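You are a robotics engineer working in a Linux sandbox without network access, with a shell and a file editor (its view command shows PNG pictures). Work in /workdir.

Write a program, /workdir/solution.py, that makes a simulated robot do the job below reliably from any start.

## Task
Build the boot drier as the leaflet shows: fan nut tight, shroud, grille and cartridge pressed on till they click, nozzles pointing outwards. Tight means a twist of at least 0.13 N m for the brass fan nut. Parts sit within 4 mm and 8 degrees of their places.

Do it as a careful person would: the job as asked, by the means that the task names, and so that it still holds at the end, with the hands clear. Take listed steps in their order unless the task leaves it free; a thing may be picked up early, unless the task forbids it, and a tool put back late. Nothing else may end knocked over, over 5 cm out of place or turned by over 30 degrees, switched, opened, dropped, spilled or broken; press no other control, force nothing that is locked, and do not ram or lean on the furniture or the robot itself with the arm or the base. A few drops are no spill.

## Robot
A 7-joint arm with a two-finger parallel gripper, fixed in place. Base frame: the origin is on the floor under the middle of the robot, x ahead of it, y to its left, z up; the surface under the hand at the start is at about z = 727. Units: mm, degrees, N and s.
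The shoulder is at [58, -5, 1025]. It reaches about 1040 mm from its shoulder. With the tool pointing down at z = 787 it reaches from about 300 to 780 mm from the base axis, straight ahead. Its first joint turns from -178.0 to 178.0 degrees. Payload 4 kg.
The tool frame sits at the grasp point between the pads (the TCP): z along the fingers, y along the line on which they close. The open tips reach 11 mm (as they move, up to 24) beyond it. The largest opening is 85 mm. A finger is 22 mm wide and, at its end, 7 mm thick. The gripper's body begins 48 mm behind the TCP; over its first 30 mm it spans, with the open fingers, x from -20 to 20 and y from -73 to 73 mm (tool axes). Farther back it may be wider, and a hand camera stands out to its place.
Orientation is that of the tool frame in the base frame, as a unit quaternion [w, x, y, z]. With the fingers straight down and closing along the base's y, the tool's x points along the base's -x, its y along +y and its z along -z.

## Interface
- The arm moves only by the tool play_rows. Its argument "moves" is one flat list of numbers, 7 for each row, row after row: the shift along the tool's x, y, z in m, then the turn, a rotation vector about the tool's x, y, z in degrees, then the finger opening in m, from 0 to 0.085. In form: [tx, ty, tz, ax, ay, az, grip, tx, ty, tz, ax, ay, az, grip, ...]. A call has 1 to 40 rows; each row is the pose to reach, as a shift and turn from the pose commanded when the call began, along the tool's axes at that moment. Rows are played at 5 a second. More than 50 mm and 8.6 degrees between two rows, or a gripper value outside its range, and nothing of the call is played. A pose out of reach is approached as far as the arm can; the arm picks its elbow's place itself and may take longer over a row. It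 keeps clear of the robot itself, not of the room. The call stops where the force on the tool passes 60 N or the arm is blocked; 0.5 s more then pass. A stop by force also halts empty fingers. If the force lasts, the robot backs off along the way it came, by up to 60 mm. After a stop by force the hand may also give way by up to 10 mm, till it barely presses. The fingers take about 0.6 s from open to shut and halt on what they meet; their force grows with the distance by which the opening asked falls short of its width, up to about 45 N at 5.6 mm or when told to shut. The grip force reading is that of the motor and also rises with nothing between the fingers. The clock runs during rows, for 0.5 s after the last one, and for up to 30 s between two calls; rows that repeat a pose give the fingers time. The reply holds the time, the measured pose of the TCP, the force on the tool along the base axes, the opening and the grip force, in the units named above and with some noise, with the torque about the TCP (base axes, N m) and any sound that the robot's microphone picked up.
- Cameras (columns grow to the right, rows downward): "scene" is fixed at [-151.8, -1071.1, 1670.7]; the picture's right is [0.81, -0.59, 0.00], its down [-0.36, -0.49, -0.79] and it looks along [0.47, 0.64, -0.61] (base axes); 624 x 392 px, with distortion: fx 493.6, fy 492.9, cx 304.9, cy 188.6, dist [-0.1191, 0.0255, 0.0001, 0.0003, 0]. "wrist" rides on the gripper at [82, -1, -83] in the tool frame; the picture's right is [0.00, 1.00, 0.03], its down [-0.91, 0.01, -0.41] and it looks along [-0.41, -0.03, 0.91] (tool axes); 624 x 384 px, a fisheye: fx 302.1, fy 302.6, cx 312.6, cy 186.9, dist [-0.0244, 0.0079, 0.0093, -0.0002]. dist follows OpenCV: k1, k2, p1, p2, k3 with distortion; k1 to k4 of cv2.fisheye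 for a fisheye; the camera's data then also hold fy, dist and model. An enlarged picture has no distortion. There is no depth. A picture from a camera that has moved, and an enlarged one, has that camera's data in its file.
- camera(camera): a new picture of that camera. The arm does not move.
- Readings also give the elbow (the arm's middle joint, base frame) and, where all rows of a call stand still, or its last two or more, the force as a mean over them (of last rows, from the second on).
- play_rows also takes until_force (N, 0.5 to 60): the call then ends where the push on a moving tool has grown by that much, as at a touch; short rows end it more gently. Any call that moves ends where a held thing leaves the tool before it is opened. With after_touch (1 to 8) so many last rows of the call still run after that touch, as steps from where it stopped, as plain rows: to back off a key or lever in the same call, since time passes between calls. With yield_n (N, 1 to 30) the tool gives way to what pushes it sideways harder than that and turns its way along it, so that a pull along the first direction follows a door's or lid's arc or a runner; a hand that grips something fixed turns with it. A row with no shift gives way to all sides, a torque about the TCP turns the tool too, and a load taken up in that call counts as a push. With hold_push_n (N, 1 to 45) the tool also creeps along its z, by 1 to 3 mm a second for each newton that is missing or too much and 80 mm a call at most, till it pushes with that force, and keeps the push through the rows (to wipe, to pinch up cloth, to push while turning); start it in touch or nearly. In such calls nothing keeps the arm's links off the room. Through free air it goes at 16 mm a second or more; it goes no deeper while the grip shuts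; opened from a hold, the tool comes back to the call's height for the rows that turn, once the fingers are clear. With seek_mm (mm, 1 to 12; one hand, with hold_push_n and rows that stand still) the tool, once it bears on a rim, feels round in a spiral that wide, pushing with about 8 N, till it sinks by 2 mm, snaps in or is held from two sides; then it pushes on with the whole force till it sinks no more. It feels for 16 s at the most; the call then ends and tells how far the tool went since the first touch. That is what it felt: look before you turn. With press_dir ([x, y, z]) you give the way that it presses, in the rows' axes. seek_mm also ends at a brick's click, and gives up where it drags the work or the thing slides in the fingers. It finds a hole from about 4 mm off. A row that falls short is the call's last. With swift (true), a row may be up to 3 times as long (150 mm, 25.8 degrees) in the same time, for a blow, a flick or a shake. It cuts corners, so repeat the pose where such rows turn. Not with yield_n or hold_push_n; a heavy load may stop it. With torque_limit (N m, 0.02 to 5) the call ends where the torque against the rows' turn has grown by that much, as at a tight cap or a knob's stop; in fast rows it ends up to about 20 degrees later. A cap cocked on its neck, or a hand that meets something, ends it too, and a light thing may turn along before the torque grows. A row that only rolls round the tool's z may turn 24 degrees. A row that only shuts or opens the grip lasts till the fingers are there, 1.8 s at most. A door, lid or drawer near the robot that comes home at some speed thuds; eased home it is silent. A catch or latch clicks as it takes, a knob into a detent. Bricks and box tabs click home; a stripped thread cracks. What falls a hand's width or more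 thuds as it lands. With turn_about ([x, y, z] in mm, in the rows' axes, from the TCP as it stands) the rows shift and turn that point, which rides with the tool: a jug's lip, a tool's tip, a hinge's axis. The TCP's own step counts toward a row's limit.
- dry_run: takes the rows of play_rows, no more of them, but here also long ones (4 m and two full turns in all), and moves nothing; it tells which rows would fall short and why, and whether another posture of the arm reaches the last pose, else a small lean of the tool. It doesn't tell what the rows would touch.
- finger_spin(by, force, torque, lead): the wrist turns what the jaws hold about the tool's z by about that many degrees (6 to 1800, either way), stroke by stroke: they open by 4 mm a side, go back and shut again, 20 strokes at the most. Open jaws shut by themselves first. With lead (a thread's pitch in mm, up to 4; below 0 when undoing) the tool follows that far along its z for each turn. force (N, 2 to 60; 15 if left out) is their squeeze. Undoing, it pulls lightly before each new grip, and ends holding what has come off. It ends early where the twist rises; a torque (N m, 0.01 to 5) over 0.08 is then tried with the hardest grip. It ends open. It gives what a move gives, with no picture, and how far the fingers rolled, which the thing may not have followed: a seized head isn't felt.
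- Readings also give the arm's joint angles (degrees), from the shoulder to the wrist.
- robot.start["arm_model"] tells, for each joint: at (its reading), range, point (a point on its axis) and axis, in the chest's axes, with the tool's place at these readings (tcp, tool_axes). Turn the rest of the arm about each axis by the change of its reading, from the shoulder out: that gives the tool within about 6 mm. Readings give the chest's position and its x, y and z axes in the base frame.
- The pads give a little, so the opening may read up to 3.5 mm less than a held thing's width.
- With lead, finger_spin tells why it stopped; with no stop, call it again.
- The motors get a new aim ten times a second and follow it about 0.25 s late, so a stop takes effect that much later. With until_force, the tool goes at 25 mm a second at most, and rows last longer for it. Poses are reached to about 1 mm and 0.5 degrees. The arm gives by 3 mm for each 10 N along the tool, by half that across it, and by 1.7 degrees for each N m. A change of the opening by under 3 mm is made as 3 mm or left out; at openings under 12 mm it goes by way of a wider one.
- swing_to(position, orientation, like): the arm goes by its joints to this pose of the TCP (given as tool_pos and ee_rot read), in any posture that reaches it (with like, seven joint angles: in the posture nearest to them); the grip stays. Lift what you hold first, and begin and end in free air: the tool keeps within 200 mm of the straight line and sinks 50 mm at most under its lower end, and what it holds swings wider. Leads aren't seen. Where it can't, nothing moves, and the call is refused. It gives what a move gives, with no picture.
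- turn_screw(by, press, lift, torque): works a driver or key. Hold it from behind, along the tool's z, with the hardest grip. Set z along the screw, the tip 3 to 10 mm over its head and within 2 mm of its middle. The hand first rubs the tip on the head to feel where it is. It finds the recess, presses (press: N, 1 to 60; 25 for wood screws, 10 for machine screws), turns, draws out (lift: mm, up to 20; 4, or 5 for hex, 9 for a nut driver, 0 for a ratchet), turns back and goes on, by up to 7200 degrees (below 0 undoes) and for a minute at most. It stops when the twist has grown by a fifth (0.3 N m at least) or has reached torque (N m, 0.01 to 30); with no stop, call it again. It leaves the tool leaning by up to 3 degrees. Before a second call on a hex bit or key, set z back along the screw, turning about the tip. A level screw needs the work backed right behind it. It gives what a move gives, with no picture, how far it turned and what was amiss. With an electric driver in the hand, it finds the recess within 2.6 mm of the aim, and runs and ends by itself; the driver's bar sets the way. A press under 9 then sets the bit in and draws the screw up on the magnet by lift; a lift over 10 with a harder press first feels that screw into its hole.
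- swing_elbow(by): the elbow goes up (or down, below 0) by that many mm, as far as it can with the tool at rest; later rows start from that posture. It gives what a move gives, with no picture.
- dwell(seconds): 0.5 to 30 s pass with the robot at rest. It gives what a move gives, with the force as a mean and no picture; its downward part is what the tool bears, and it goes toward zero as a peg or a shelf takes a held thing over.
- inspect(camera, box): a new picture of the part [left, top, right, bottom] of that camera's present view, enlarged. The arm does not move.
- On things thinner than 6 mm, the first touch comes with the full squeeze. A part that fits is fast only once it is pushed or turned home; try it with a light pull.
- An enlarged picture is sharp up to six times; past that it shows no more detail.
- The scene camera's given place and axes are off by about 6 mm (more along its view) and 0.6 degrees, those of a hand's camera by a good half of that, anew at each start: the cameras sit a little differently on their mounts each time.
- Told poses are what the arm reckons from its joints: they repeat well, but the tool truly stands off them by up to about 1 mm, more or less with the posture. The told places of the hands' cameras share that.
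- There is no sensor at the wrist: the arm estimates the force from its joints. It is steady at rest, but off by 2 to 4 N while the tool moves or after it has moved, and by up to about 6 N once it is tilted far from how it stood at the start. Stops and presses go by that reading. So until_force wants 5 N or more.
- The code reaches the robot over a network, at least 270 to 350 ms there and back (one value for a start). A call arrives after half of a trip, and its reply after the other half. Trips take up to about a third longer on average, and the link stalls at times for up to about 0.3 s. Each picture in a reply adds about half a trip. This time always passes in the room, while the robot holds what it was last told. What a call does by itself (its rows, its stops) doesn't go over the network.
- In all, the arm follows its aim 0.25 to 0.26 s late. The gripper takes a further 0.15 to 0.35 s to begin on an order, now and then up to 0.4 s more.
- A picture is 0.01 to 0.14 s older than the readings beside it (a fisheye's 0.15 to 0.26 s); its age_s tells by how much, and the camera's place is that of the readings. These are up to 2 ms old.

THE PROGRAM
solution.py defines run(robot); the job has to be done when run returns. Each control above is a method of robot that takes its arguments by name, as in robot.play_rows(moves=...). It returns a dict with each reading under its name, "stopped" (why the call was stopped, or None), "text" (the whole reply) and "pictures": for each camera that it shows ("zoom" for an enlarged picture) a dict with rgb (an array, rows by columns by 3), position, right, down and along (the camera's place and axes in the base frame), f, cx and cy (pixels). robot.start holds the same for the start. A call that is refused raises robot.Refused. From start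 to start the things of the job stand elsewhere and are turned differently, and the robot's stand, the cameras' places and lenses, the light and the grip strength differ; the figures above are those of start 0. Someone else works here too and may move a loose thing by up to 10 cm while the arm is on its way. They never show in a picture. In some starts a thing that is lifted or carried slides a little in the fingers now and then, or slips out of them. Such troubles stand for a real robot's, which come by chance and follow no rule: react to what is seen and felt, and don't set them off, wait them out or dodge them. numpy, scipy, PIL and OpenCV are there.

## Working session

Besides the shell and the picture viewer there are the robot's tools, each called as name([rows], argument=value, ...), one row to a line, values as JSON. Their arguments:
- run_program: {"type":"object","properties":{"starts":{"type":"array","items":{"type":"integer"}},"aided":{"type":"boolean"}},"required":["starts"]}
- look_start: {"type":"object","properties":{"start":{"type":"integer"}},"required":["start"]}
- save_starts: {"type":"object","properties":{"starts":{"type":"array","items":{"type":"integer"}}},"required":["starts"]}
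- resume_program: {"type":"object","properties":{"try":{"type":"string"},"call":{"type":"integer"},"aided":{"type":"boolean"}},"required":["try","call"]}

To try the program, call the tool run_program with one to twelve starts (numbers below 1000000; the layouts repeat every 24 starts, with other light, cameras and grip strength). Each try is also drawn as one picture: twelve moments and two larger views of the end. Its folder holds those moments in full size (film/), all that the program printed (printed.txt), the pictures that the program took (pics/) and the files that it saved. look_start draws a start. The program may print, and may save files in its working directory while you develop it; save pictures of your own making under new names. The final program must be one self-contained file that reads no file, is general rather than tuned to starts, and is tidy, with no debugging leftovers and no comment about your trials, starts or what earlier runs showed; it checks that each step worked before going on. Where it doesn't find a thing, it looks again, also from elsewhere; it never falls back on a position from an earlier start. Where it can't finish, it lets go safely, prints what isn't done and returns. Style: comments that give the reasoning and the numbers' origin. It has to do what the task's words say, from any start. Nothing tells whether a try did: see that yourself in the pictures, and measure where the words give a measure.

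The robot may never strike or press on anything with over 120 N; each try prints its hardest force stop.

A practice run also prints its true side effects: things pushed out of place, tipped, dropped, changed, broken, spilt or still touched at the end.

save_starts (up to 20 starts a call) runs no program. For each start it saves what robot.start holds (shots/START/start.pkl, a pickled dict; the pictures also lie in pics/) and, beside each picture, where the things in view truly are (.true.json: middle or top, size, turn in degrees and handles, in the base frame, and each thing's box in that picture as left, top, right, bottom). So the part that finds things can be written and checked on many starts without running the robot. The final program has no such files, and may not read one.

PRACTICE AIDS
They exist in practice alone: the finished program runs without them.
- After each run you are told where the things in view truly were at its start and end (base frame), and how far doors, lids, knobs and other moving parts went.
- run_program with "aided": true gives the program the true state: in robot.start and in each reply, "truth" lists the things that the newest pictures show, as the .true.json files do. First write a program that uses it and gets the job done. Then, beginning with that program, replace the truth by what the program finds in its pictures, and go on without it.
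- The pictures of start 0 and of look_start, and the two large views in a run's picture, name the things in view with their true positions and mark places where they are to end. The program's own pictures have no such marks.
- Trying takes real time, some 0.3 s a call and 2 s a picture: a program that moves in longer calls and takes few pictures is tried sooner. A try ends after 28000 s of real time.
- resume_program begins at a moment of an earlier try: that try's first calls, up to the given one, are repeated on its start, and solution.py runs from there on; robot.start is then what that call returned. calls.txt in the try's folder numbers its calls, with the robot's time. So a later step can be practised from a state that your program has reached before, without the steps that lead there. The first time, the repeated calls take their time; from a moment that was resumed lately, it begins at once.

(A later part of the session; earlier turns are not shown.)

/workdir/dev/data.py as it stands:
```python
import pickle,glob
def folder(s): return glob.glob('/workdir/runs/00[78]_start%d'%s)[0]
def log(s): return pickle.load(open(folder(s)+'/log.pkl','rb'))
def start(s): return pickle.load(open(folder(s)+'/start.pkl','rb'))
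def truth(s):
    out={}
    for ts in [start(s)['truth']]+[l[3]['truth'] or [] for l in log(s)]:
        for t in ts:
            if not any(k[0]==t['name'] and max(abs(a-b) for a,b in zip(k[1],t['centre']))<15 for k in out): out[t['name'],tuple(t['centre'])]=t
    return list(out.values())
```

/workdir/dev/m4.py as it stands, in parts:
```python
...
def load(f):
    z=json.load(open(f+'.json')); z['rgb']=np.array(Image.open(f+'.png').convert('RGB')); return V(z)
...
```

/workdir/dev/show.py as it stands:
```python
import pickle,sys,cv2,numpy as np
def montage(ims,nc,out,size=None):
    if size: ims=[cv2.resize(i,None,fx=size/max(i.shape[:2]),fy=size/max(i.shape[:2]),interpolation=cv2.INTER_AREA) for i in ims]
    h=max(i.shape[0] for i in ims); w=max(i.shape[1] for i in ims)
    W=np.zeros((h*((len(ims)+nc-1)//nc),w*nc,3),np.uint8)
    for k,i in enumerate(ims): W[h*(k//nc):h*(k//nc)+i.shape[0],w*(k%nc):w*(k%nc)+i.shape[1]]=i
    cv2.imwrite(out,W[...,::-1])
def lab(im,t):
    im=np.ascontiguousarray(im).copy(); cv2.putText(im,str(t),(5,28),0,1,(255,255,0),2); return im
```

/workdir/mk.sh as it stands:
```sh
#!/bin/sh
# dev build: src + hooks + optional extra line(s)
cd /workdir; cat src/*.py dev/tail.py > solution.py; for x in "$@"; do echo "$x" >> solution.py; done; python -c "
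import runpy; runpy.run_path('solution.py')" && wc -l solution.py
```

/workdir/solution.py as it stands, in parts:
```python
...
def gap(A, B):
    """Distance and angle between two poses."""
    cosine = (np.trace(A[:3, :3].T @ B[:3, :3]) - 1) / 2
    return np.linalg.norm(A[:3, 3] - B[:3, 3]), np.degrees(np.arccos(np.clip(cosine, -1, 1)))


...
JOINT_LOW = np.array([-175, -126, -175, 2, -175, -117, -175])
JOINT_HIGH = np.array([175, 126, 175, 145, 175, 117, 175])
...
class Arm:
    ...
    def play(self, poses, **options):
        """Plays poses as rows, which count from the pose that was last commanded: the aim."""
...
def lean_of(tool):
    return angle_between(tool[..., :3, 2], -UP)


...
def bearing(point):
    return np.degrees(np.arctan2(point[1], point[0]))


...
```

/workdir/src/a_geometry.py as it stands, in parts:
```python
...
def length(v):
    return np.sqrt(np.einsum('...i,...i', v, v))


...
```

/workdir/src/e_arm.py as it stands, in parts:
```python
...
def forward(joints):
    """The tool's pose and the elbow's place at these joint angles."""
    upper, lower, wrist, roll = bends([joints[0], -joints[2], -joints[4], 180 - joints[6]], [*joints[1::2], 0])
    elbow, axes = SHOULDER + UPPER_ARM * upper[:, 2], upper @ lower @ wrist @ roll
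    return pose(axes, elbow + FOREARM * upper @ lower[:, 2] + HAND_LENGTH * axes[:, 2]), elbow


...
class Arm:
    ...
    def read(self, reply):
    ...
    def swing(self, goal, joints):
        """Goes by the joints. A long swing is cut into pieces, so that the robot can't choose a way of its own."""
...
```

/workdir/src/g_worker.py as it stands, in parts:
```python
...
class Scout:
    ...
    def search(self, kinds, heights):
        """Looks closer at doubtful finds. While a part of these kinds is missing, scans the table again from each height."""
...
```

```bash
cd /workdir && cat > dev/t6.py <<'EOF'
exec(open('/workdir/dev/lib.py').read())
import re
R=[];OK=[]
for d in sorted(glob.glob('/workdir/runs/018_*')):
    seen=set()
    for l in open(d+'/out.txt'):
        if l.startswith('REFUSED') and l not in seen:
            seen.add(l)
            a,b=re.findall(r'\[([^\]]*)\]',l)[-2:]
            R.append((d[-2:],np.array(b.split(),float),np.array(a.split(),float),l[17:60]))
    prev=None
    for l in open(d+'/moves.txt'):
        q=np.array(re.search(r' q \[([^\]]*)\]',l).group(1).split(),float)
        if ' swing_to ' in l and prev is not None: OK.append((d[-2:],prev,q))
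        prev=q
def stats(a,b):
    P=np.array([forward(a+(b-a)*s)[0][:3,3] for s in np.linspace(0,1,21)])
    dev=length(P-(P[0]+(P[-1]-P[0])*np.linspace(0,1,21)[:,None])).max()
    return dev,min(P[0,2],P[-1,2])-P[:,2].min()
if __name__=='__main__':
  for d,a,b,t in R:
    print(d,a.round().astype(int),b.astype(int),'%.0f %.0f'%stats(a,b),forward(b)[0][:3,3].round(),'' if 'no way there' in t else t)
EOF
OMP_NUM_THREADS=1 python dev/t6.py
```

```text
72 [-68  26   2  78  34   8 -44] [-69  19   1  99  72 -37 -50] 42 0 [ 454. -559. 1209.] 
72 [-33  23  -3  87 -20  20 110] [-25  22  -1 101 -61 -19  81] 37 0 [ 657. -364. 1125.] 
72 [-33  23  -3  87 -20  20 110] [-22  18  -2 108 -62 -21  77] 41 0 [ 635. -316. 1112.] 
72 [-33  23  -3  87 -20  20 110] [-24  15  -2 101 -65 -22  87] 45 0 [ 642. -351. 1211.] 
72 [-33  23  -3  87 -20  20 110] [-15   8  -2 109 -69 -29  84] 60 0 [ 617. -274. 1223.] 
72 [ -6  17 -26 113 -32  -1  80] [ 36   7   0 128 -89 -30  63] 36 0 [ 527.  148. 1033.] 
72 [-38  16   2 100  56  14 -29] [-67   9   0 111  87 -30 -45] 34 0 [ 427. -468. 1156.] 
72 [ -2   7   0 124 -66   5  16] [ 35   8   0 127 -89 -30  63] 20 0 [ 536.  144. 1032.] 
72 [ -2   7   0 124 -66   5  16] [ 29  46   0 115 -44 -38  16] 35 0 [661. 182. 834.] 
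73 [ 47  14 -21 126   7  69  -4] [ 92  17 -30 122 -10  68  38] 37 1 [-96. 135. 933.] 
73 [ 47  14 -21 126   7  69  -4] [ 79  -9   0 134  -3  82  -9] 7 0 [ 54.  54. 985.] 
73 [ 47  14 -21 126   7  69  -4] [ 81  10 -14 125  -4  76  30] 9 0 [ 25. 134. 954.] 
73 [ 47  14 -21 126   7  69  -4] [ 87  15 -36 119 -10  73  35] 38 0 [-100.  138.  959.] 
73 [ 47  14 -21 126   7  69  -4] [ 60  20 -55 113   0  81   6] 24 0 [-35. 187. 981.] 
73 [ 67  -6  -3 120   1  94  -1] [ 73   7 -43 108  -4  98   8] 19 0 [ -30.  142. 1058.] 
73 [ 73  -3 -23 108  38  58 -28] [ 91   2 -33 107  77  10 -56] 83 0 [-226.  525. 1235.] 
73 [ 73  -3 -23 108  38  58 -28] [ 97  13 -44 113  11  60  18] 57 0 [-163.  239.  959.] 
73 [ 73  -3 -23 108  38  58 -28] [ 93  11 -49 110  11  65  16] 56 0 [-162.  239.  986.] 
73 [ 73  -3 -23 108  38  58 -28] [ 73  10 -60 116  12  69  22] 46 0 [-74. 224. 974.] 
73 [ 73  -3 -23 108  38  58 -28] [ 79   9 -60 109  10  71  16] 50 0 [-132.  234. 1008.] 
73 [ 34  11  -2 127   1  75   2] [ 84  13   0 125 -16  75  49] 27 0 [ -7. 153. 949.] 
73 [ 66   4  -9 127 -10  83  52] [115  -3   0 128 -23  91 102] 19 0 [ -78.   10. 1034.] 
73 [ 66   4  -9 127 -10  83  52] [100   6  -4 121 -21  84  71] 11 0 [ -83.  117. 1006.] 
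73 [ 66  -1  -9 120 -11  96  51] [ 99   6  -4 121 -22  85  73] 11 0 [ -85.  115. 1010.] 
73 [ 85  -1 -14 117  65  -2 -15] [110  -2  -2 116 111 -50 -56] 70 0 [-303.  306. 1159.] 
73 [ 85  -1 -14 117  65  -2 -15] [109   7  -7 119 106 -38 -49] 55 0 [-311.  345. 1075.] 
73 [ 85  -1 -14 117  65  -2 -15] [109   3  -7 116 106 -43 -53] 60 0 [-326.  331. 1133.] 
73 [ 85  -1 -14 117  65  -2 -15] [109   1  -7 112 106 -48 -56] 68 0 [-341.  319. 1184.] 
73 [102  -6   1  98  -2  22  52] [117   8   1 108 -17  50  83] 42 0 [-187.  348. 1013.] 
73 [102  -6   1  98  -2  22  52] [117   5   1 105 -17  55  80] 39 0 [-189.  341. 1048.] 
73 [102  -6   1  98  -2  22  52] [117   2   1 102 -17  60  77] 37 0 [-189.  332. 1083.] 
73 [102  -6   1  98  -2  22  52] [114  -1   1 105 -15  61  79] 36 0 [-153.  322. 1079.] 
73 [102  -6   1  98  -2  22  52] [112   3   1 105  48 -11  12] 43 0 [-204.  565. 1292.] 
73 [102  -6   1  98  -2  22  52] [112   1   1 103  48 -15  10] 47 0 [-216.  553. 1349.] 
73 [102  -6   1  98  -2  22  52] [112   0   1 101  48 -18   8] 51 0 [-225.  544. 1392.] 
73 [102  -6   1  98  -2  22  52] [108  -3   1 102  37  -8  21] 29 0 [-139.  563. 1382.] 
75 [-10  37  -1 100  65   5  25] [-24  30   0 101  95 -38 -18] 30 0 [ 704.  -79. 1010.] 
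75 [-10  37  -1 100  65   5  25] [-20  42   0  93  89 -33 -12] 21 0 [766. -77. 934.] 
75 [-10  37  -1 100  65   5  25] [-20  40   0  91  90 -35 -16] 25 0 [778. -72. 975.] 
75 [-10  37  -1 100  65   5  25] [-21  37   0  97  90 -34 -13] 22 0 [742. -76. 964.] 
75 [ 48  17   1  87 -89 -26  82] [ 49  22  10  75 -48  19  85] 45 0 [ 579.  550. 1273.] 
75 [ 48  17   1  87 -89 -26  82] [ 57  16  15  83 -48  17  82] 44 0 [ 523.  541. 1275.] 
75 [  50    0   -3   96 -102  -32   97] [ 44  12  -2  82 -53  12  91] 52 0 [ 512.  538. 1355.] 
75 [  50    0   -3   96 -102  -32   97] [ 45   8  -2  89 -54  11  88] 50 0 [ 482.  520. 1332.] 
75 [  50    0   -3   96 -102  -32   97] [ 29  19  -2  78 -81  14  43] 31 0 [ 664.  443. 1337.] 
75 [  50    0   -3   96 -102  -32   97] [ 29  15  -2  82 -81  14  43] 28 0 [ 639.  430. 1345.] 
75 [  50    0   -3   96 -102  -32   97] [ 28  13  -2  89 -80  10  47] 26 0 [ 640.  393. 1297.] 
75 [  50    0   -3   96 -102  -32   97] [ 24  11 -10  84 -78  14  41] 29 0 [ 599.  436. 1373.] 
75 [  50    0   -3   96 -102  -32   97] [ 48   6  -2  90 -57  -4 107] 30 0 [ 502.  497. 1390.] 
75 [  50    0   -3   96 -102  -32   97] [ 49   5  -2  96 -53  -8 102] 29 0 [ 497.  484. 1351.] 
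75 [  50    0   -3   96 -102  -32   97] [ 50   1  -2  97 -55  -4 104] 32 0 [ 460.  482. 1371.] 
75 [ 48   4  -2  88 -76 -16 113] [ 48   8  -2  91 -36   3 113] 19 0 [ 486.  520. 1331.] 
75 [ 48   4  -2  88 -76 -16 113] [  6  21  -1  95 -80   6  24] 50 0 [ 759.  116. 1140.] 
75 [ 48   4  -2  88 -76 -16 113] [  6  18  -1  93 -72   8  15] 45 0 [ 755.  125. 1190.] 
75 [ 48   4  -2  88 -76 -16 113] [  5  12  -1  96 -68  10  12] 42 0 [ 721.  119. 1226.] 
75 [ 48   4  -2  88 -76 -16 113] [  6  16  -1  91 -66  10   8] 42 0 [ 751.  133. 1228.] 
75 [ 48   4  -2  88 -76 -16 113] [ 43  11  -2  80 -51  19  74] 24 0 [ 492.  539. 1364.] 
75 [ 48   4  -2  88 -76 -16 113] [ 40  14  -1  85 -38  29  55] 46 0 [ 499.  503. 1225.] 
75 [ 48   4  -2  88 -76 -16 113] [ 40  18  -1  78 -38  32  55] 50 0 [ 516.  528. 1237.] 
75 [ 48   4  -2  88 -76 -16 113] [ 43   9  -2  79 -51  23  74] 27 0 [ 467.  537. 1386.] 
85 [ 24  24  33 102 112 -24   5] [ 7 34 23 87 69  8 38] 41 0 [ 794. -192. 1077.] 
85 [ 24  24  33 102 112 -24   5] [ 7 32 22 86 70 11 37] 44 0 [ 793. -195. 1108.] 
85 [ 24  24  33 102 112 -24   5] [ 7 32 22 83 70 14 37] 48 0 [ 800. -206. 1136.] 
85 [ 24  24  33 102 112 -24   5] [ 7 28 22 89 70 11 38] 44 0 [ 771. -198. 1129.] 
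85 [ 24  24  33 102 112 -24   5] [  6  37  17  81  64  23 -48] 64 0 [ 796. -204. 1068.] 
85 [ 24  24  33 102 112 -24   5] [ 12  32  22  87  80  10 -30] 31 0 [ 808. -128. 1108.] 
85 [ 24  24  33 102 112 -24   5] [ 12  31  22  84  80  13 -29] 35 0 [ 815. -140. 1150.] 
85 [ 24  24  33 102 112 -24   5] [ 12  28  22  90  80  10 -30] 31 0 [ 786. -133. 1128.] 
85 [ 24  24  33 102 112 -24   5] [23 25 22 98 75  4  2] 24 0 [ 756.   24. 1084.] 
85 [ 24  24  33 102 112 -24   5] [23 24 22 96 75  8  2] 27 0 [ 762.    5. 1114.] 
85 [ 24  24  33 102 112 -24   5] [23 24 22 93 75 11  2] 31 0 [ 773.   -6. 1142.] 
85 [ 28  20  38  96 129 -30 -13] [ 26  23  25  94  86   0 -10] 29 0 [ 774.   56. 1152.] 
85 [ 28  20  38  96 129 -30 -13] [20 23 25 94 86  0 -9] 31 0 [ 776.  -19. 1152.] 
85 [ 28  20  38  96 129 -30 -13] [20 22 25 92 86  4 -9] 36 0 [ 780.  -39. 1185.] 
85 [ 22  20  28  89  96  -5 -19] [12 25 14 89 47 29 -9] 40 0 [ 729. -112. 1093.] 
85 [ 22  20  28  89  96  -5 -19] [ 12  22  14  82  48  39 -10] 52 0 [ 721. -144. 1174.] 
85 [ 22  20  28  89  96  -5 -19] [ 12  25  14  89  48  29 -10] 39 0 [ 729. -113. 1095.] 
85 [ 22  20  28  89  96  -5 -19] [ 12  23  14  86  48  33 -10] 44 0 [ 727. -126. 1137.] 
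85 [ 22  20  28  89  96  -5 -19] [ 12  18  14  88  48  37 -10] 50 0 [ 691. -143. 1166.] 
94 [ 32  56  -3  44  10  67 147] [  7  39   0  67 -16  72 -96] 18 0 [627. 151. 967.] 
94 [ 32  55  -4  35  10  77 149] [  7  39   0  67 -16  72 -96] 17 4 [627. 151. 967.] 
94 [ 32  55  -4  35  10  77 149] [  7  38   0  59 -15  81 -98] 17 0 [ 629.  150. 1019.] 
94 [ 33  58  -4  19  10  90 151] [  7  39   0  67 -16  72 -96] 21 0 [627. 151. 967.] 
94 [-13  27 -13  66 -28  39  72] [-11  28 -25  63 -68  -4  37] 45 0 [ 869.   62. 1414.] 
94 [-10   9  -1  79 -37  47  77] [ -4  24 -12  60 -74   0  44] 46 0 [ 847.   58. 1479.] 
94 [ -7   9  -6  68 -66  21  52] [ -3  23 -16  53 -92 -18  27] 34 0 [ 824.    3. 1553.] 
94 [ -2  12   1  53 -48  29  30] [  1  25 -10  43 -81 -12  13] 42 0 [ 810.   22. 1645.] 
94 [ -2  12   1  53 -48  29  30] [  1  25 -10  44 -81 -12  13] 41 0 [ 814.   24. 1635.] 
94 [ -2  12   1  53 -48  29  30] [ -4  18 -15  54 -82 -10  10] 37 0 [ 777.   27. 1624.] 
94 [ -2   0   4  54 -42  39  21] [  1  17  -8  45 -77  -5   6] 47 0 [ 729.   46. 1725.] 
94 [ -7   8   0  30 -32  52   7] [ -2  23 -12  28 -70   3  -3] 55 0 [ 706.   54. 1804.] 
```

```bash
cd /workdir && cat > dev/t6b.py <<'EOF'
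__name__='x'
exec(open('/workdir/dev/t6.py').read())
print(len(OK))
for d,a,b in OK:
    if a[5]*b[5]<0 or min(abs(a[5]),abs(b[5]))<8: print(d,a.astype(int),b.astype(int))
print('big j7',[(int(a[6]),int(b[6])) for d,a,b in OK if abs(a[6]-b[6])>150])
print('max dq',np.max([np.abs(a-b) for d,a,b in OK],0))
print('neg q6',sum(b[5]<0 for d,a,b in OK))
print('min r',sorted(round(length(forward(b)[0][:2,3])) for d,a,b in OK)[:20])
EOF
OMP_NUM_THREADS=1 python dev/t6b.py; grep -v REFUSED runs/018_start73/out.txt | cut -c1-200 | head -50
```

```text
1685
72 [ -24   31    3   73   51   30 -134] [ -39   30    2   81   96  -19 -137]
72 [-54  29   2  90  97 -34 -96] [-55  29   0  92  58  -1 -58]
72 [-55  29   0  92  58  -1 -58] [-55  29   0  93   8  33  -9]
72 [ -51   37    2   97   90   11 -102] [ -75   31    4  105  118  -33 -137]
72 [ -75   31    4  105  118  -33 -137] [ -60   28    0  107   79   -6 -111]
72 [ -60   28    0  107   79   -6 -111] [-40  24   1 110  40  20 -86]
72 [-68  26   2  78  34   8 -44] [-64  40   0  98  60 -33 -25]
72 [-63  45   0  96  62 -28  -2] [-58  48  -1  73  27  20  15]
72 [-12  15  -2 115 -44  30  48] [  3   7  -4 125 -39   5  41]
72 [  3   7  -4 125 -39   5  41] [  7  41   0 130   5 -36  -2]
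72 [  7  40  -1 123   5 -28  -2] [  8  18   0 119   4  -2  -2]
72 [  8  18   0 119   4  -2  -2] [  7  -3  -1 114  -7  24   8]
72 [-33  23  -3  87 -20  20 110] [-44  40  -1  89  30 -13  35]
72 [-48  47   0  89  52  -8 -24] [-41  36  -1  89  26  29 -10]
72 [-11  17   2 112  77  28 -86] [-45  18   3 112 104 -17 -98]
72 [-66  29   1 100 105 -16 -60] [-50  39   3  87  69  28  -1]
72 [ 10  19   0 115 -30  10  45] [ 32  25   1 124 -61 -30  35]
72 [ 29  46  -1 116 -44 -39  16] [ 27  31  -1 110 -21  10   6]
72 [  31   30    1  102   88   17 -100] [   9   30    3   97  110  -21 -118]
72 [   1   21    0  100   96  -24 -101] [ 17  11   0 110  59   7 -67]
72 [ 17  11   0 110  59   7 -67] [ 27   1  -8 119  16  38 -28]
72 [ 38  18   0 109  72  23 -84] [  10   18    0  112  103  -16 -103]
72 [-42  22 -24 108 108 -19 -36] [-69  28 -53 100  83  18  49]
72 [-48  28 -52  99  13  28 110] [ -6  17 -26 113 -32  -1  80]
72 [ -6  17 -26 113 -32  -1  80] [ 29  46  -1 116 -44 -39  17]
72 [ 31  38   2 117 -49 -35  22] [ 24  34   1 106 -25  11  11]
72 [ 32  30   1 102  88  17 -99] [   9   30    2   97  110  -20 -118]
72 [   1   21    1  100   98  -23 -111] [ 17  10   0 110  61  12 -86]
72 [ 36  22   1 113  75  27 -91] [   3   18    2  116  104  -16 -103]
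72 [-20  15   2 102 104 -24 -94] [ -9  21   0  92  68  19 -63]
72 [-38  16   2 100  56  14 -29] [-55  34   0 103  68 -19 -26]
72 [-70  27   2  97  76 -25 -57] [-56  38   3  82  37  18 -52]
72 [ -2  35  41 103  37  15   7] [-47  39  18 112  65 -28  -5]
72 [-79  44  -1 108  63 -35 -24] [-64  34   1 105  29   8 -31]
72 [-40   6  -1 120 -55  39 -19] [ -2   7   0 124 -66   5  16]
72 [ -2   7   0 124 -66   5  16] [ 29  38   0 115 -52 -32  27]
72 [ 28  46  -1 116 -44 -38  16] [ 27  31  -1 110 -21  11   5]
72 [ 31  30   0 102  88  17 -99] [   9   31    3   96  110  -21 -117]
72 [   2   21    1  100   95  -25 -100] [ 15  11  -3 109  56   7 -64]
72 [ 15  11  -3 109  56   7 -64] [ 29   1  -5 118  16  38 -28]
72 [ 38  19   1 109  72  23 -83] [  10   18    1  112  103  -16 -103]
72 [  6  18  18 107  97 -16 -86] [ 29  20  32 100  63  24 -55]
72 [ -6  19  34 103  47  12 -16] [-48  19  17 110  73 -33 -30]
72 [-78  42   0 109  63 -33 -26] [-64  32   0 106  32  10 -34]
73 [ -12   48    2   47   75   14 -132] [ -23   45   -1   58  108  -26 -136]
73 [-36  34   2  82  90 -39 -88] [-42  26  -1  96  42  -7 -37]
73 [-42  26  -1  96  42  -7 -37] [-43  18   1 110  -2  24  10]
73 [ -6  32   2 107  62  49 -64] [-41  27   2 111  81   1 -75]
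73 [-41  27   2 111  81   1 -75] [-77  22  -1 115 113 -45 -98]
73 [-52  22   2 100  81 -14 -68] [-24  35   1  81  40  27 -27]
73 [ 23  17  -1 119  75  24 -82] [-13  16   2 119 104 -20 -92]
73 [-33  20   2 110  87 -19 -73] [-16  24   2 100  41  26 -47]
73 [-10  24   2 106  77  19 -77] [-38  25   4 105 103 -23 -94]
73 [-60  16   1 109  86 -30 -70] [-57   7  -4 115  48   2 -35]
73 [-57   7  -4 115  48   2 -35] [-50  -3  -5 122  -4  34  14]
73 [-22  19   2 114  78  18 -80] [-54  21   4 112 104 -24 -92]
73 [-79   1   1  96  69 -28 -60] [-73   1  -2 104  31  11 -22]
73 [-27  11   2 117  73  22 -86] [-55   9   4 109  95 -18 -97]
73 [-103    1    2  100   93  -48  -76] [-92  -3   1 109  53   1 -37]
73 [-92  -3   1 109  53   1 -37] [-76  -6   5 118  -2  51  16]
73 [-26   2  17 117  68  30 -78] [-70   2   6 109  95 -14 -93]
73 [-107   -5    5  113  124  -34  -74] [-80  -5   1 115  96   7 -71]
73 [-80  -5   1 115  96   7 -71] [-55  -6  -3 117  68  47 -68]
73 [-46  -2  11 115  66  44 -74] [-63   1  30 111  94  -2 -86]
73 [-63   1  30 111  94  -2 -86] [-125    5    4  107  117  -46  -94]
73 [-123   -6    0  117  130  -25  -88] [-91  -6   3 118  98  14 -80]
73 [ 40   0   4 107  58  26 -40] [-12   3  12 107  80  -6 -53]
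73 [-12   3  12 107  80  -6 -53] [-52   6  32 107 100 -38 -66]
73 [-143    4   40  123   96  -37  -51] [-138  -10   26  126   54   10  -27]
73 [ 69  -1 -18 118  30  48  16] [ 85  -1 -14 117  65  -2 -15]
73 [ 85  -1 -14 117  65  -2 -15] [ 99  -4  -1 108  32  10  18]
75 [ -11   40   -1   62   76    9 -136] [ -22   39    0   69  107  -31 -138]
75 [ -7  35   2  78  93 -34 -96] [ 16  32   1  82  46   2 -50]
75 [ 16  32   1  82  46   2 -50] [ 40  30  -1  86   6  39 -10]
75 [ 46  20   0 123  78  15 -97] [  10   13    0  123  106  -26 -106]
75 [-26  20   1 123  82 -23 -61] [-28  19   0 114  42   4 -30]
75 [-28  19   0 114  42   4 -30] [-28  17   0 105   0  32   1]
75 [-13  31   2 100  77  17 -80] [ -36   32    3   98  103  -22 -102]
75 [ -46   12    0  124  153  -23 -124] [ -20   20   -2  122  107   13 -102]
75 [-19  29   2 118  81  14 -88] [-49  30   0 115 104 -19 -96]
75 [-51  22   2 116  84 -28 -70] [-27  14   1 120  43  -2 -36]
75 [-27  14   1 120  43  -2 -36] [ -3   6   0 123   4  25  -5]
75 [ 13  26   3 115  77  18 -85] [-16  25   3 115 101 -19 -97]
75 [-37  20   2 114  83 -27 -71] [-29  16   0 113  46   3 -40]
75 [-29  16   0 113  46   3 -40] [-20  11   0 112   0  30   1]
75 [ -7  28   0 106  81  18 -84] [ -33   28   -1  105  105  -19 -101]
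75 [-36  22   2 111  87 -33 -80] [-19  16  -3 119  41  -6 -38]
75 [-19  16  -3 119  41  -6 -38] [  2   9  -3 126   7  19 -10]
75 [ 18  29   1 116  78  18 -86] [-11  28   1 117  98 -17 -94]
75 [-20  27  -1 110  82 -22 -70] [  1  26   0 102  43   5 -39]
75 [  1  26   0 102  43   5 -39] [22 25 -1 95  5 34 -8]
75 [ -1  41   1  89  55  52 -56] [-30  38   0  98  84   6 -81]
75 [-30  38   0  98  84   6 -81] [ -59   35    1  106  105  -41 -100]
75 [-45  28   1 110  70 -20 -67] [-31  20   0 115  42   1 -40]
75 [-31  20   0 115  42   1 -40] [-18  13  -1 119   1  21  -1]
75 [ -2  30   3 111  79  16 -85] [-28  31   2 110 101 -19 -97]
75 [-31  27   0 105  84 -23 -74] [ -6  24   1 102  47   6 -44]
75 [ -6  24   1 102  47   6 -44] [18 21 -1 97  5 36 -8]
75 [ 56  41   0  88  60  37 -41] [ 34  45   2  78  94 -10 -91]
75 [ 14  38   2  76  87 -13 -53] [13 27  0 83 42 31 39]
75 [  8  22   0 112  76  21 -84] [-24  22   2 111 104 -22 -98]
75 [-41  28   2 103  89 -25 -55] [-24  34   2  95  43  14   2]
75 [ 4 43  0 99 44 46 58] [-10  37  -1 100  65   5  25]
75 [-10  37  -1 100  65   5  25] [ -1  33   0 106  21 -10  28]
75 [ 13  31   2 110 -41 -14  11] [  0  27   0  94 -20  19   5]
75 [ 46  20   1 124  80  15 -99] [  10   13    1  123  106  -26 -106]
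75 [ -9  23  -3 121  81 -13 -66] [ 13  24   0 110  39  21 -44]
75 [ 52  19   0 116  72  25 -86] [ 15  17   2 120 102 -19 -96]
75 [  -3   29    2  102  101  -17 -104] [  16   44    0   81   73   30 -105]
75 [  9  42  -2  71 -41  31  38] [ 32  38   1  87 -78 -10  44]
77 [  -4   42    4   52   41   43 -134] [ -16   41    0   58   77    4 -138]
77 [ -16   41    0   58   77    4 -138] [ -24   41    5   63  105  -38 -140]
77 [ -31   36    3   65  102  -36 -106] [-26  32   3  61  62   6 -66]
77 [-26  32   3  61  62   6 -66] [-23  28   2  57  33  48 -35]
77 [  -4   42    4   51   41   44 -134] [ -15   42    2   57   75    4 -137]
77 [ -15   42    2   57   75    4 -137] [ -24   41    4   63  105  -38 -140]
77 [ -30   36    4   65  102  -36 -107] [-26  32   4  61  61   6 -65]
77 [-26  32   4  61  61   6 -65] [-22  28   2  57  32  48 -35]
77 [  -4   42    4   51   41   44 -134] [ -16   41    1   57   74    4 -136]
77 [ -16   41    1   57   74    4 -136] [ -25   41    3   63  105  -37 -140]
77 [ -4  32   1  77  92 -27 -56] [27 23 -2 85 47 22 31]
85 [ -32   18    1  127 -101   31  109] [ -24   28   -6   96 -117   -9   87]
85 [ -16   49  -16   37 -124  -45   44] [ -24   49   -8   41 -103    0   45]
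85 [ -24   49   -8   41 -103    0   45] [-32  49  -4  46 -69  44  36]
85 [ -6  27   0 112  75  15 -79] [-32  28   2 111 103 -25 -94]
85 [-36  26   1 107  88 -28 -72] [-13  21   2 104  36   7 -28]
85 [-13  21   2 104  36   7 -28] [ 10  17   0 102  -4  42   4]
85 [-46  37   0  97  70  11 -63] [-70  32   2 113  97 -35 -86]
85 [-70  32   2 113  97 -35 -86] [-54  35   0  99  65  -1 -54]
85 [-54  35   0  99  65  -1 -54] [-36  39   2  86  31  32 -23]
85 [-23  40  -3  84  -8  16  59] [  0  38   2  99 -42 -24  43]
85 [  2  40  -1 101 -57 -31  23] [-21  38   0  84 -36  10  26]
85 [ 2 36  0 80 79 35 21] [  2  32  -1 102 121   2  -7]
85 [  2  32  -1 102 121   2  -7] [  6  28   2 124 156 -30 -28]
85 [ 30  17  41  88 140 -38 -26] [ 22  20  28  89  96  -5 -19]
94 [   4   34    1   66   42   42 -131] [  -8   33    1   72   72    4 -129]
94 [  -8   33    1   72   72    4 -129] [ -19   33    1   77  108  -34 -132]
94 [-31  28   3  91  94 -39 -87] [-33  22   2 101  50  -4 -43]
94 [-33  22   2 101  50  -4 -43] [-36  17   0 110   2  30   5]
94 [  2  32   1 106  54  54 -61] [-37  29  -2 113  84   7 -76]
94 [-37  29  -2 113  84   7 -76] [-69  27   3 120 108 -43 -88]
94 [-39  27   0 113  74 -10 -20] [ -7  28   0 106  36  21  50]
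94 [  2  40  -2  91 -30   8  26] [ 22  37   3 106 -55 -28  25]
94 [ 22  39   1 104 -56 -22  16] [ -4  37  -1  82 -28  27  19]
big j7 [(97, -136), (-83, 82), (74, -84), (-85, 77), (114, -90), (-89, 125), (94, -69), (-121, 105), (-28, 129), (78, -106), (-137, 88), (121, -96), (-96, 82), (101, -110), (-102, 76), (78, -115), (-87, 148), (53, -135), (-143, 160)]
max dq [ 62.  49.  42.  50.  55.  51. 303.]
neg q6 200
min r [108, 112, 134, 137, 164, 175, 185, 186, 197, 198, 223, 228, 229, 234, 234, 260, 261, 277, 279, 281]
#78 144s/165 update 15 base 0.82 mat 0.56 shr 0.62 sho 0.62 sho 0.60 noz 0.62 noz 0.61 noz 0.65 nut 0.58 gri 0.58 dri 0.64 lon 0.65 lon 0.63 fil 0.59 rot 0.62 MISSING ['cartridge']
#92 206s/195 update 3 base 0.82 mat 0.56 shr 0.62 sho 0.62 sho 0.60 noz 0.62 noz 0.61 noz 0.65 nut 0.58 gri 0.58 dri 0.64 lon 0.65 lon 0.63 fil 0.59 rot 0.62 MISSING []
#92 206s/204 pull [-24.82   0.9    0.  ] 0.55
#99 228s/216 001_pick v26 0.81 [0.94 0.39 0.02] 0.0
#117 263s/253 base 0.84 [ 0.66 -1.43  0.07] [ 0.49 -0.33 -0.09]
#127 282s/266 update 3 base 0.82 mat 0.56 shr 0.62 sho 0.62 sho 0.60 noz 0.62 noz 0.61 noz 0.65 gri 0.58 dri 0.64 lon 0.65 lon 0.63 fil 0.59 rot 0.62 nut 0.64 MISSING []
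#127 282s/268 plan fan rotor 0.89 48 6.73 3.61 70 70 base
#133 300s/278 002_pick v33 0.12 [ 0.81  0.34 -0.  ] 0.08
Trouble: the fan rotor is not where it was seen
#146 328s/298 update 3 base 0.82 mat 0.56 sho 0.62 sho 0.60 noz 0.62 noz 0.61 noz 0.65 gri 0.58 lon 0.65 lon 0.63 fil 0.59 rot 0.56 MISSING []
#146 328s/299 plan fan rotor 0.93 48 9.14 4.15 70 70 base
#153 349s/310 003_pick v37 0.8 [ 0.39  0.71 -0.  ] 0.55
#162 372s/330 held 0.7 0.7 [ 0.22 -0.12 -0.36] [ 0.21  1.03 -0.03]
#162 372s/330 004_seat v38 0.84 [0.79 0.49 0.06] [ 0.01 -0.01 -0.02]
#166 376s/334 held 0.68 0.68 [0.43 0.05 0.01] [ 0.1   0.23 -0.02]
#166 376s/334 005_seat v39 0.85 [-0.08 -0.03  0.04] [ 0.   -0.    0.01]
#168 382s/341 off [ 0.43 -0.25 -0.02] []
#168 382s/341 off [ 0.43 -0.25 -0.02] []
#168 382s/341 off [ 0.43 -0.25 -0.02] []
#168 382s/341 off [ 0.43 -0.25 -0.02] []
#173 389s/349 006_done v40 0.68 [ 0.24 -0.42  0.03] [-0.  0.  0.]
#173 389s/349 plan fan nut 1.21 21.5 6.58 4.17 44 44 base
#179 400s/355 007_pick v41 0.6 [-0.11  0.36  0.  ] 0.07
#187 417s/368 held 0.75 0.75 [-1.04  0.22  1.2 ] [ 0.1  -0.71 -0.01]
#187 417s/368 008_seat v42 0.78 [0.02 0.03 0.03] [ 0.   -0.   -0.02]
#191 422s/373 held 0.63 0.63 [-0.3  -0.13  0.59] [ 0.01 -0.23 -0.  ]
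#191 422s/373 009_seat v43 0.8 [-0.05  0.01  0.02] [ 0. -0. -0.]
#193 426s/377 off [ 0.49  0.04 -1.2 ] []
#193 426s/377 off [ 0.49  0.04 -1.2 ] []
#193 426s/377 off [ 0.49  0.04 -1.2 ] []
#193 426s/377 off [ 0.49  0.04 -1.2 ] []
#198 433s/383 010_done v44 0.6 [-0.55 -0.41 -0.03] [-0.  0.  0.]
Trouble: the hand has no room to turn the nut
#210 461s/396 base 0.85 [ 0.6  -0.52 -0.14] [-0.    0.02 -0.  ]
#210 461s/396 built fan rotor 0.55 [-0.05  0.2  -0.02] 0.01
#220 480s/406 update 3 base 0.82 mat 0.56 sho 0.62 sho 0.60 noz 0.62 noz 0.61 noz 0.65 gri 0.58 lon 0.65 lon 0.63 fil 0.59 nut 0.56 MISSING []
Trouble: the hand has no room to turn the nut
#231 501s/417 base 0.85 [-0.1  0.  -0.1] [0.02 0.01 0.  ]
#231 501s/417 built fan rotor 0.56 [-0.02  0.13 -0.02] 0.02
#243 525s/438 update 3 base 0.82 mat 0.56 sho 0.62 sho 0.60 noz 0.62 noz 0.65 lon 0.65 lon 0.63 nut 0.61 MISSING ['nozzle']
Trouble: the hand has no room to turn the nut
#256 561s/465 update 3 base 0.82 mat 0.56 sho 0.62 sho 0.60 lon 0.65 lon 0.63 nut 0.61 noz 0.52 car 0.59 MISSING ['nozzle']
Trouble: the hand has no room to turn the nut
#271 605s/491 update 3 base 0.82 mat 0.56 sho 0.62 sho 0.60 lon 0.65 lon 0.63 nut 0.61 fil 0.64 noz 0.52 car 0.60 MISSING ['nozzle']
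Trouble: the hand has no room to turn the nut
#290 658s/523 update 3 base 0.82 mat 0.56 sho 0.62 sho 0.60 lon 0.65 lon 0.63 nut 0.61 fil 0.64 noz 0.52 car 0.62 MISSING ['nozzle']
Trouble: the hand has no room to turn the nut
#309 712s/555 update 3 base 0.82 mat 0.56 sho 0.62 sho 0.60 lon 0.65 lon 0.63 nut 0.61 fil 0.64 noz 0.52 car 0.62 MISSING ['nozzle']
Trouble: the hand has no room to turn the nut
#329 764s/586 update 3 base 0.82 mat 0.56 sho 0.62 sho 0.60 lon 0.65 lon 0.63 nut 0.61 fil 0.64 noz 0.52 car 0.62 noz 0.43 MISSING []
```

```bash
cd /workdir && cat > dev/x_swing.py <<'EOF'
def run(robot):
    arm = Arm(robot); seed = int(abs(robot.start['tool_pos'][0] * 10 + robot.start['tool_pos'][1] * 1000)); rng = np.random.default_rng(seed); log = []
    def good(q):
        T, e = forward(q); p = T[:3, 3]
        return 1080 < p[2] < 1400 and 330 < length(p[:2]) < 800 and abs(bearing(p)) < 55 and lean_of(T) < 80 and np.all(q > JOINT_LOW + 10) and np.all(q < JOINT_HIGH - 10) and q[1] > -5 and abs(q[2]) < 60
    def go(q, tag):
        a = arm.joints; T = forward(q)[0]; x, y, z, w = Rotation.from_matrix(T[:3, :3]).as_quat().tolist()
        try:
            arm.read(robot.swing_to(position=T[:3, 3].tolist(), orientation=[w, x, y, z], like=q.tolist())); arm.aim = T; log.append((tag, True, a, q, arm.joints, None))
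        except robot.Refused as e:
            n = int(min(40, np.abs(q - a).sum() / 6 + 2))
            try: r = arm.play([forward(a + (q - a) * s)[0] for s in np.linspace(0, 1, n + 1)[1:]])['stopped']
            except robot.Refused as e2: r = str(e2)
            log.append((tag, False, a, q, arm.joints, (r, gap(arm.pose, T)))); arm.aim = arm.pose
    def draw(span, cond, **fixed):
        for _ in range(4000):
            q = arm.joints + rng.uniform(-1, 1, 7) * span
            for k, v in fixed.items(): q[int(k[1]) - 1] = v
            if cond(q) and all(good(arm.joints + (q - arm.joints) * s) for s in (.5, 1)): return q
    for i in range(230):
        q0 = arm.joints; s = np.sign(q0[5]); mode = rng.choice(['same', 'same', 'only6', 'hold57', 'hold5'])
        full = np.array([40, 30, 30, 40, 50, 50, 150.])
        if mode == 'same': q = draw(full, lambda q: 15 < q[5] * s < (50 if i % 2 else 110))
        else: q = draw(full * {'only6': [0, 0, 0, 0, 0, 1.5, 0], 'hold57': [1, 1, 1, 1, 0, 1.5, 0], 'hold5': [1, 1, 1, 1, 0, 1.5, 1]}[mode], lambda q: -35 < q[5] * s < -12)
        if q is None: mode = 'same'; q = draw(full, lambda q: 15 < q[5] * s < 70)
        if q is not None: go(q, mode)
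    pickle.dump(log, open('swing.pkl', 'wb'))
EOF
./mk.sh && cat dev/x_swing.py >> solution.py
```

```text
2133 solution.py
```

run_program(starts=[0,1,2], aided=true)

```text
start 0: the program ran to its end; ended at 1007 s after 230 calls; force stops 0; side effects: none; picture: runs/019_start0/film.png
truly, at the start (base frame, mm): boot drier base middle [602.0, -201.0, 787.0], turned -95.0 degrees; grey drip dish middle [500.0, 166.0, 747.0], turned -141.0 degrees; long white duct middle [759.0, 21.0, 785.0], turned 178.0 degrees; short yellow duct middle [550.0, 351.0, 743.0], turned 87.0 degrees; orange nozzle middle [649.0, -565.0, 756.0], turned -159.0 degrees; grey drip dish middle [516.0, 15.0, 747.0], turned -136.0 degrees; long white duct middle [671.0, 111.0, 797.0], turned 87.0 degrees; short yellow duct middle [609.0, 236.0, 775.0], turned -38.0 degrees; orange nozzle middle [519.0, -508.0, 756.0], turned -138.0 degrees; grey drip dish middle [373.0, 225.0, 746.0], turned -131.0 degrees; long white duct middle [598.0, 45.0, 797.0], turned 87.0 degrees; orange nozzle middle [491.0, -465.0, 789.0], turned -93.0 degrees; grey drip dish middle [378.0, 80.0, 747.0], turned 64.0 degrees; long white duct middle [601.0, 115.0, 797.0], turned 87.0 degrees; orange nozzle middle [343.0, -449.0, 756.0], turned 125.0 degrees; black fan rotor middle [409.0, -133.0, 752.0], turned -113.0 degrees
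truly, at the end (base frame, mm): boot drier base middle [602.0, -201.0, 787.0], turned -95.0 degrees; grey drip dish middle [500.0, 166.0, 747.0], turned -141.0 degrees; long white duct middle [759.0, 21.0, 785.0], turned 178.0 degrees; short yellow duct middle [550.0, 351.0, 743.0], turned 87.0 degrees; orange nozzle middle [649.0, -565.0, 756.0], turned -159.0 degrees; grey drip dish middle [516.0, 15.0, 747.0], turned -136.0 degrees; long white duct middle [671.0, 111.0, 797.0], turned 87.0 degrees; short yellow duct middle [609.0, 236.0, 775.0], turned -38.0 degrees; orange nozzle middle [519.0, -508.0, 756.0], turned -138.0 degrees; grey drip dish middle [373.0, 225.0, 746.0], turned -131.0 degrees; long white duct middle [598.0, 45.0, 797.0], turned 87.0 degrees; orange nozzle middle [491.0, -465.0, 789.0], turned -93.0 degrees; grey drip dish middle [378.0, 80.0, 747.0], turned 64.0 degrees; long white duct middle [601.0, 115.0, 797.0], turned 87.0 degrees; orange nozzle middle [343.0, -449.0, 756.0], turned 125.0 degrees; black fan rotor middle [409.0, -133.0, 752.0], turned -113.0 degrees

start 1: the program ran to its end; ended at 1050 s after 230 calls; force stops 0; side effects: none; picture: runs/019_start1/film.png
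truly, at the start (base frame, mm): boot drier base middle [750.0, -33.0, 795.0], turned -75.0 degrees; grey drip dish middle [529.0, 325.0, 757.0], turned 34.0 degrees; long white duct middle [800.0, 202.0, 795.0], turned -28.0 degrees; short yellow duct middle [663.0, 388.0, 785.0], turned 69.0 degrees; orange nozzle middle [722.0, -307.0, 799.0], turned -88.0 degrees; grey drip dish middle [537.0, 154.0, 757.0], turned 14.0 degrees; long white duct middle [703.0, 277.0, 807.0], turned 92.0 degrees; short yellow duct middle [607.0, 395.0, 785.0], turned -34.0 degrees; orange nozzle middle [660.0, -384.0, 766.0], turned -108.0 degrees; grey drip dish middle [377.0, 353.0, 752.0], turned 118.0 degrees; long white duct middle [636.0, 205.0, 807.0], turned 92.0 degrees; orange nozzle middle [572.0, -312.0, 799.0], turned -88.0 degrees; grey drip dish middle [382.0, 179.0, 753.0], turned 161.0 degrees; long white duct middle [633.0, 274.0, 807.0], turned 92.0 degrees; orange nozzle middle [418.0, -287.0, 766.0], turned 136.0 degrees; black fan rotor middle [497.0, 35.0, 762.0], turned 47.0 degrees
truly, at the end (base frame, mm): boot drier base middle [750.0, -33.0, 795.0], turned -75.0 degrees; grey drip dish middle [529.0, 325.0, 757.0], turned 34.0 degrees; long white duct middle [800.0, 202.0, 795.0], turned -28.0 degrees; short yellow duct middle [663.0, 388.0, 785.0], turned 69.0 degrees; orange nozzle middle [722.0, -307.0, 799.0], turned -88.0 degrees; grey drip dish middle [537.0, 154.0, 757.0], turned 14.0 degrees; long white duct middle [703.0, 277.0, 807.0], turned 92.0 degrees; short yellow duct middle [607.0, 395.0, 785.0], turned -34.0 degrees; orange nozzle middle [660.0, -384.0, 766.0], turned -108.0 degrees; grey drip dish middle [377.0, 353.0, 752.0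], turned 118.0 degrees; long white duct middle [636.0, 205.0, 807.0], turned 92.0 degrees; orange nozzle middle [572.0, -312.0, 799.0], turned -88.0 degrees; grey drip dish middle [382.0, 179.0, 753.0], turned 161.0 degrees; long white duct middle [633.0, 274.0, 807.0], turned 92.0 degrees; orange nozzle middle [418.0, -287.0, 766.0], turned 136.0 degrees; black fan rotor middle [497.0, 35.0, 762.0], turned 47.0 degrees

start 2: the program ran to its end; ended at 1080 s after 230 calls; force stops 0; side effects: none; picture: runs/019_start2/film.png
truly, at the start (base frame, mm): boot drier base middle [636.0, -144.0, 780.0], turned -82.0 degrees; grey drip dish middle [540.0, 213.0, 740.0], turned 76.0 degrees; long white duct middle [801.0, 93.0, 778.0], turned 80.0 degrees; short yellow duct middle [703.0, 160.0, 768.0], turned 90.0 degrees; orange nozzle middle [750.0, -436.0, 749.0], turned 95.0 degrees; grey drip dish middle [544.0, 75.0, 740.0], turned -61.0 degrees; long white duct middle [634.0, 89.0, 790.0], turned 90.0 degrees; short yellow duct middle [568.0, 278.0, 768.0], turned -173.0 degrees; orange nozzle middle [631.0, -425.0, 783.0], turned -90.0 degrees; grey drip dish middle [446.0, 213.0, 740.0], turned 152.0 degrees; long white duct middle [703.0, 230.0, 790.0], turned 90.0 degrees; orange nozzle middle [518.0, -461.0, 749.0], turned -127.0 degrees; grey drip dish middle [363.0, 96.0, 728.0], turned -82.0 degrees; long white duct middle [658.0, 283.0, 790.0], turned 56.0 degrees; orange nozzle middle [404.0, -451.0, 749.0], turned 101.0 degrees; black fan rotor middle [475.0, -12.0, 745.0], turned -147.0 degrees
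truly, at the end (base frame, mm): boot drier base middle [636.0, -144.0, 780.0], turned -82.0 degrees; grey drip dish middle [540.0, 213.0, 740.0], turned 76.0 degrees; long white duct middle [801.0, 93.0, 778.0], turned 80.0 degrees; short yellow duct middle [703.0, 160.0, 768.0], turned 90.0 degrees; orange nozzle middle [750.0, -436.0, 749.0], turned 95.0 degrees; grey drip dish middle [544.0, 75.0, 740.0], turned -61.0 degrees; long white duct middle [634.0, 89.0, 790.0], turned 90.0 degrees; short yellow duct middle [568.0, 278.0, 768.0], turned -173.0 degrees; orange nozzle middle [631.0, -425.0, 783.0], turned -90.0 degrees; grey drip dish middle [446.0, 213.0, 740.0], turned 152.0 degrees; long white duct middle [703.0, 230.0, 790.0], turned 90.0 degrees; orange nozzle middle [518.0, -461.0, 749.0], turned -127.0 degrees; grey drip dish middle [363.0, 96.0, 728.0], turned -82.0 degrees; long white duct middle [658.0, 283.0, 790.0], turned 56.0 degrees; orange nozzle middle [404.0, -451.0, 749.0], turned 101.0 degrees; black fan rotor middle [475.0, -12.0, 745.0], turned -147.0 degrees
```

```bash
cd /workdir && cat > /tmp/a.py <<'EOF'
import pickle,glob,numpy as np,collections
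np.set_printoptions(precision=1,suppress=True,linewidth=200)
L=sum((pickle.load(open(f,'rb')) for f in sorted(glob.glob('runs/019*/swing.pkl'))),[])
C=collections.Counter((t,int(np.sign(a[5])),ok) for t,ok,a,q,r,x in L); print(sorted(C.items()))
e=np.array([np.abs(q-r).max() for t,ok,a,q,r,x in L if ok]); print(np.percentile(e,[50,90,99,100]))
n=0
for t,ok,a,q,r,x in L:
    if not ok and n<45: n+=1; print(t,a.round().astype(int),q.round().astype(int),'miss',int(np.abs(r-q).max()),str(x[0])[:30],np.array(x[1]))
EOF
python /tmp/a.py
```

```text
[((np.str_('hold5'), -1, True), 64), ((np.str_('hold5'), 1, True), 87), ((np.str_('hold57'), -1, True), 66), ((np.str_('hold57'), 1, True), 52), ((np.str_('only6'), -1, True), 27), ((np.str_('only6'), 1, True), 20), ((np.str_('same'), -1, True), 156), (('same', 1, True), 218)]
[ 2.4  6.7 16.1 40. ]
```

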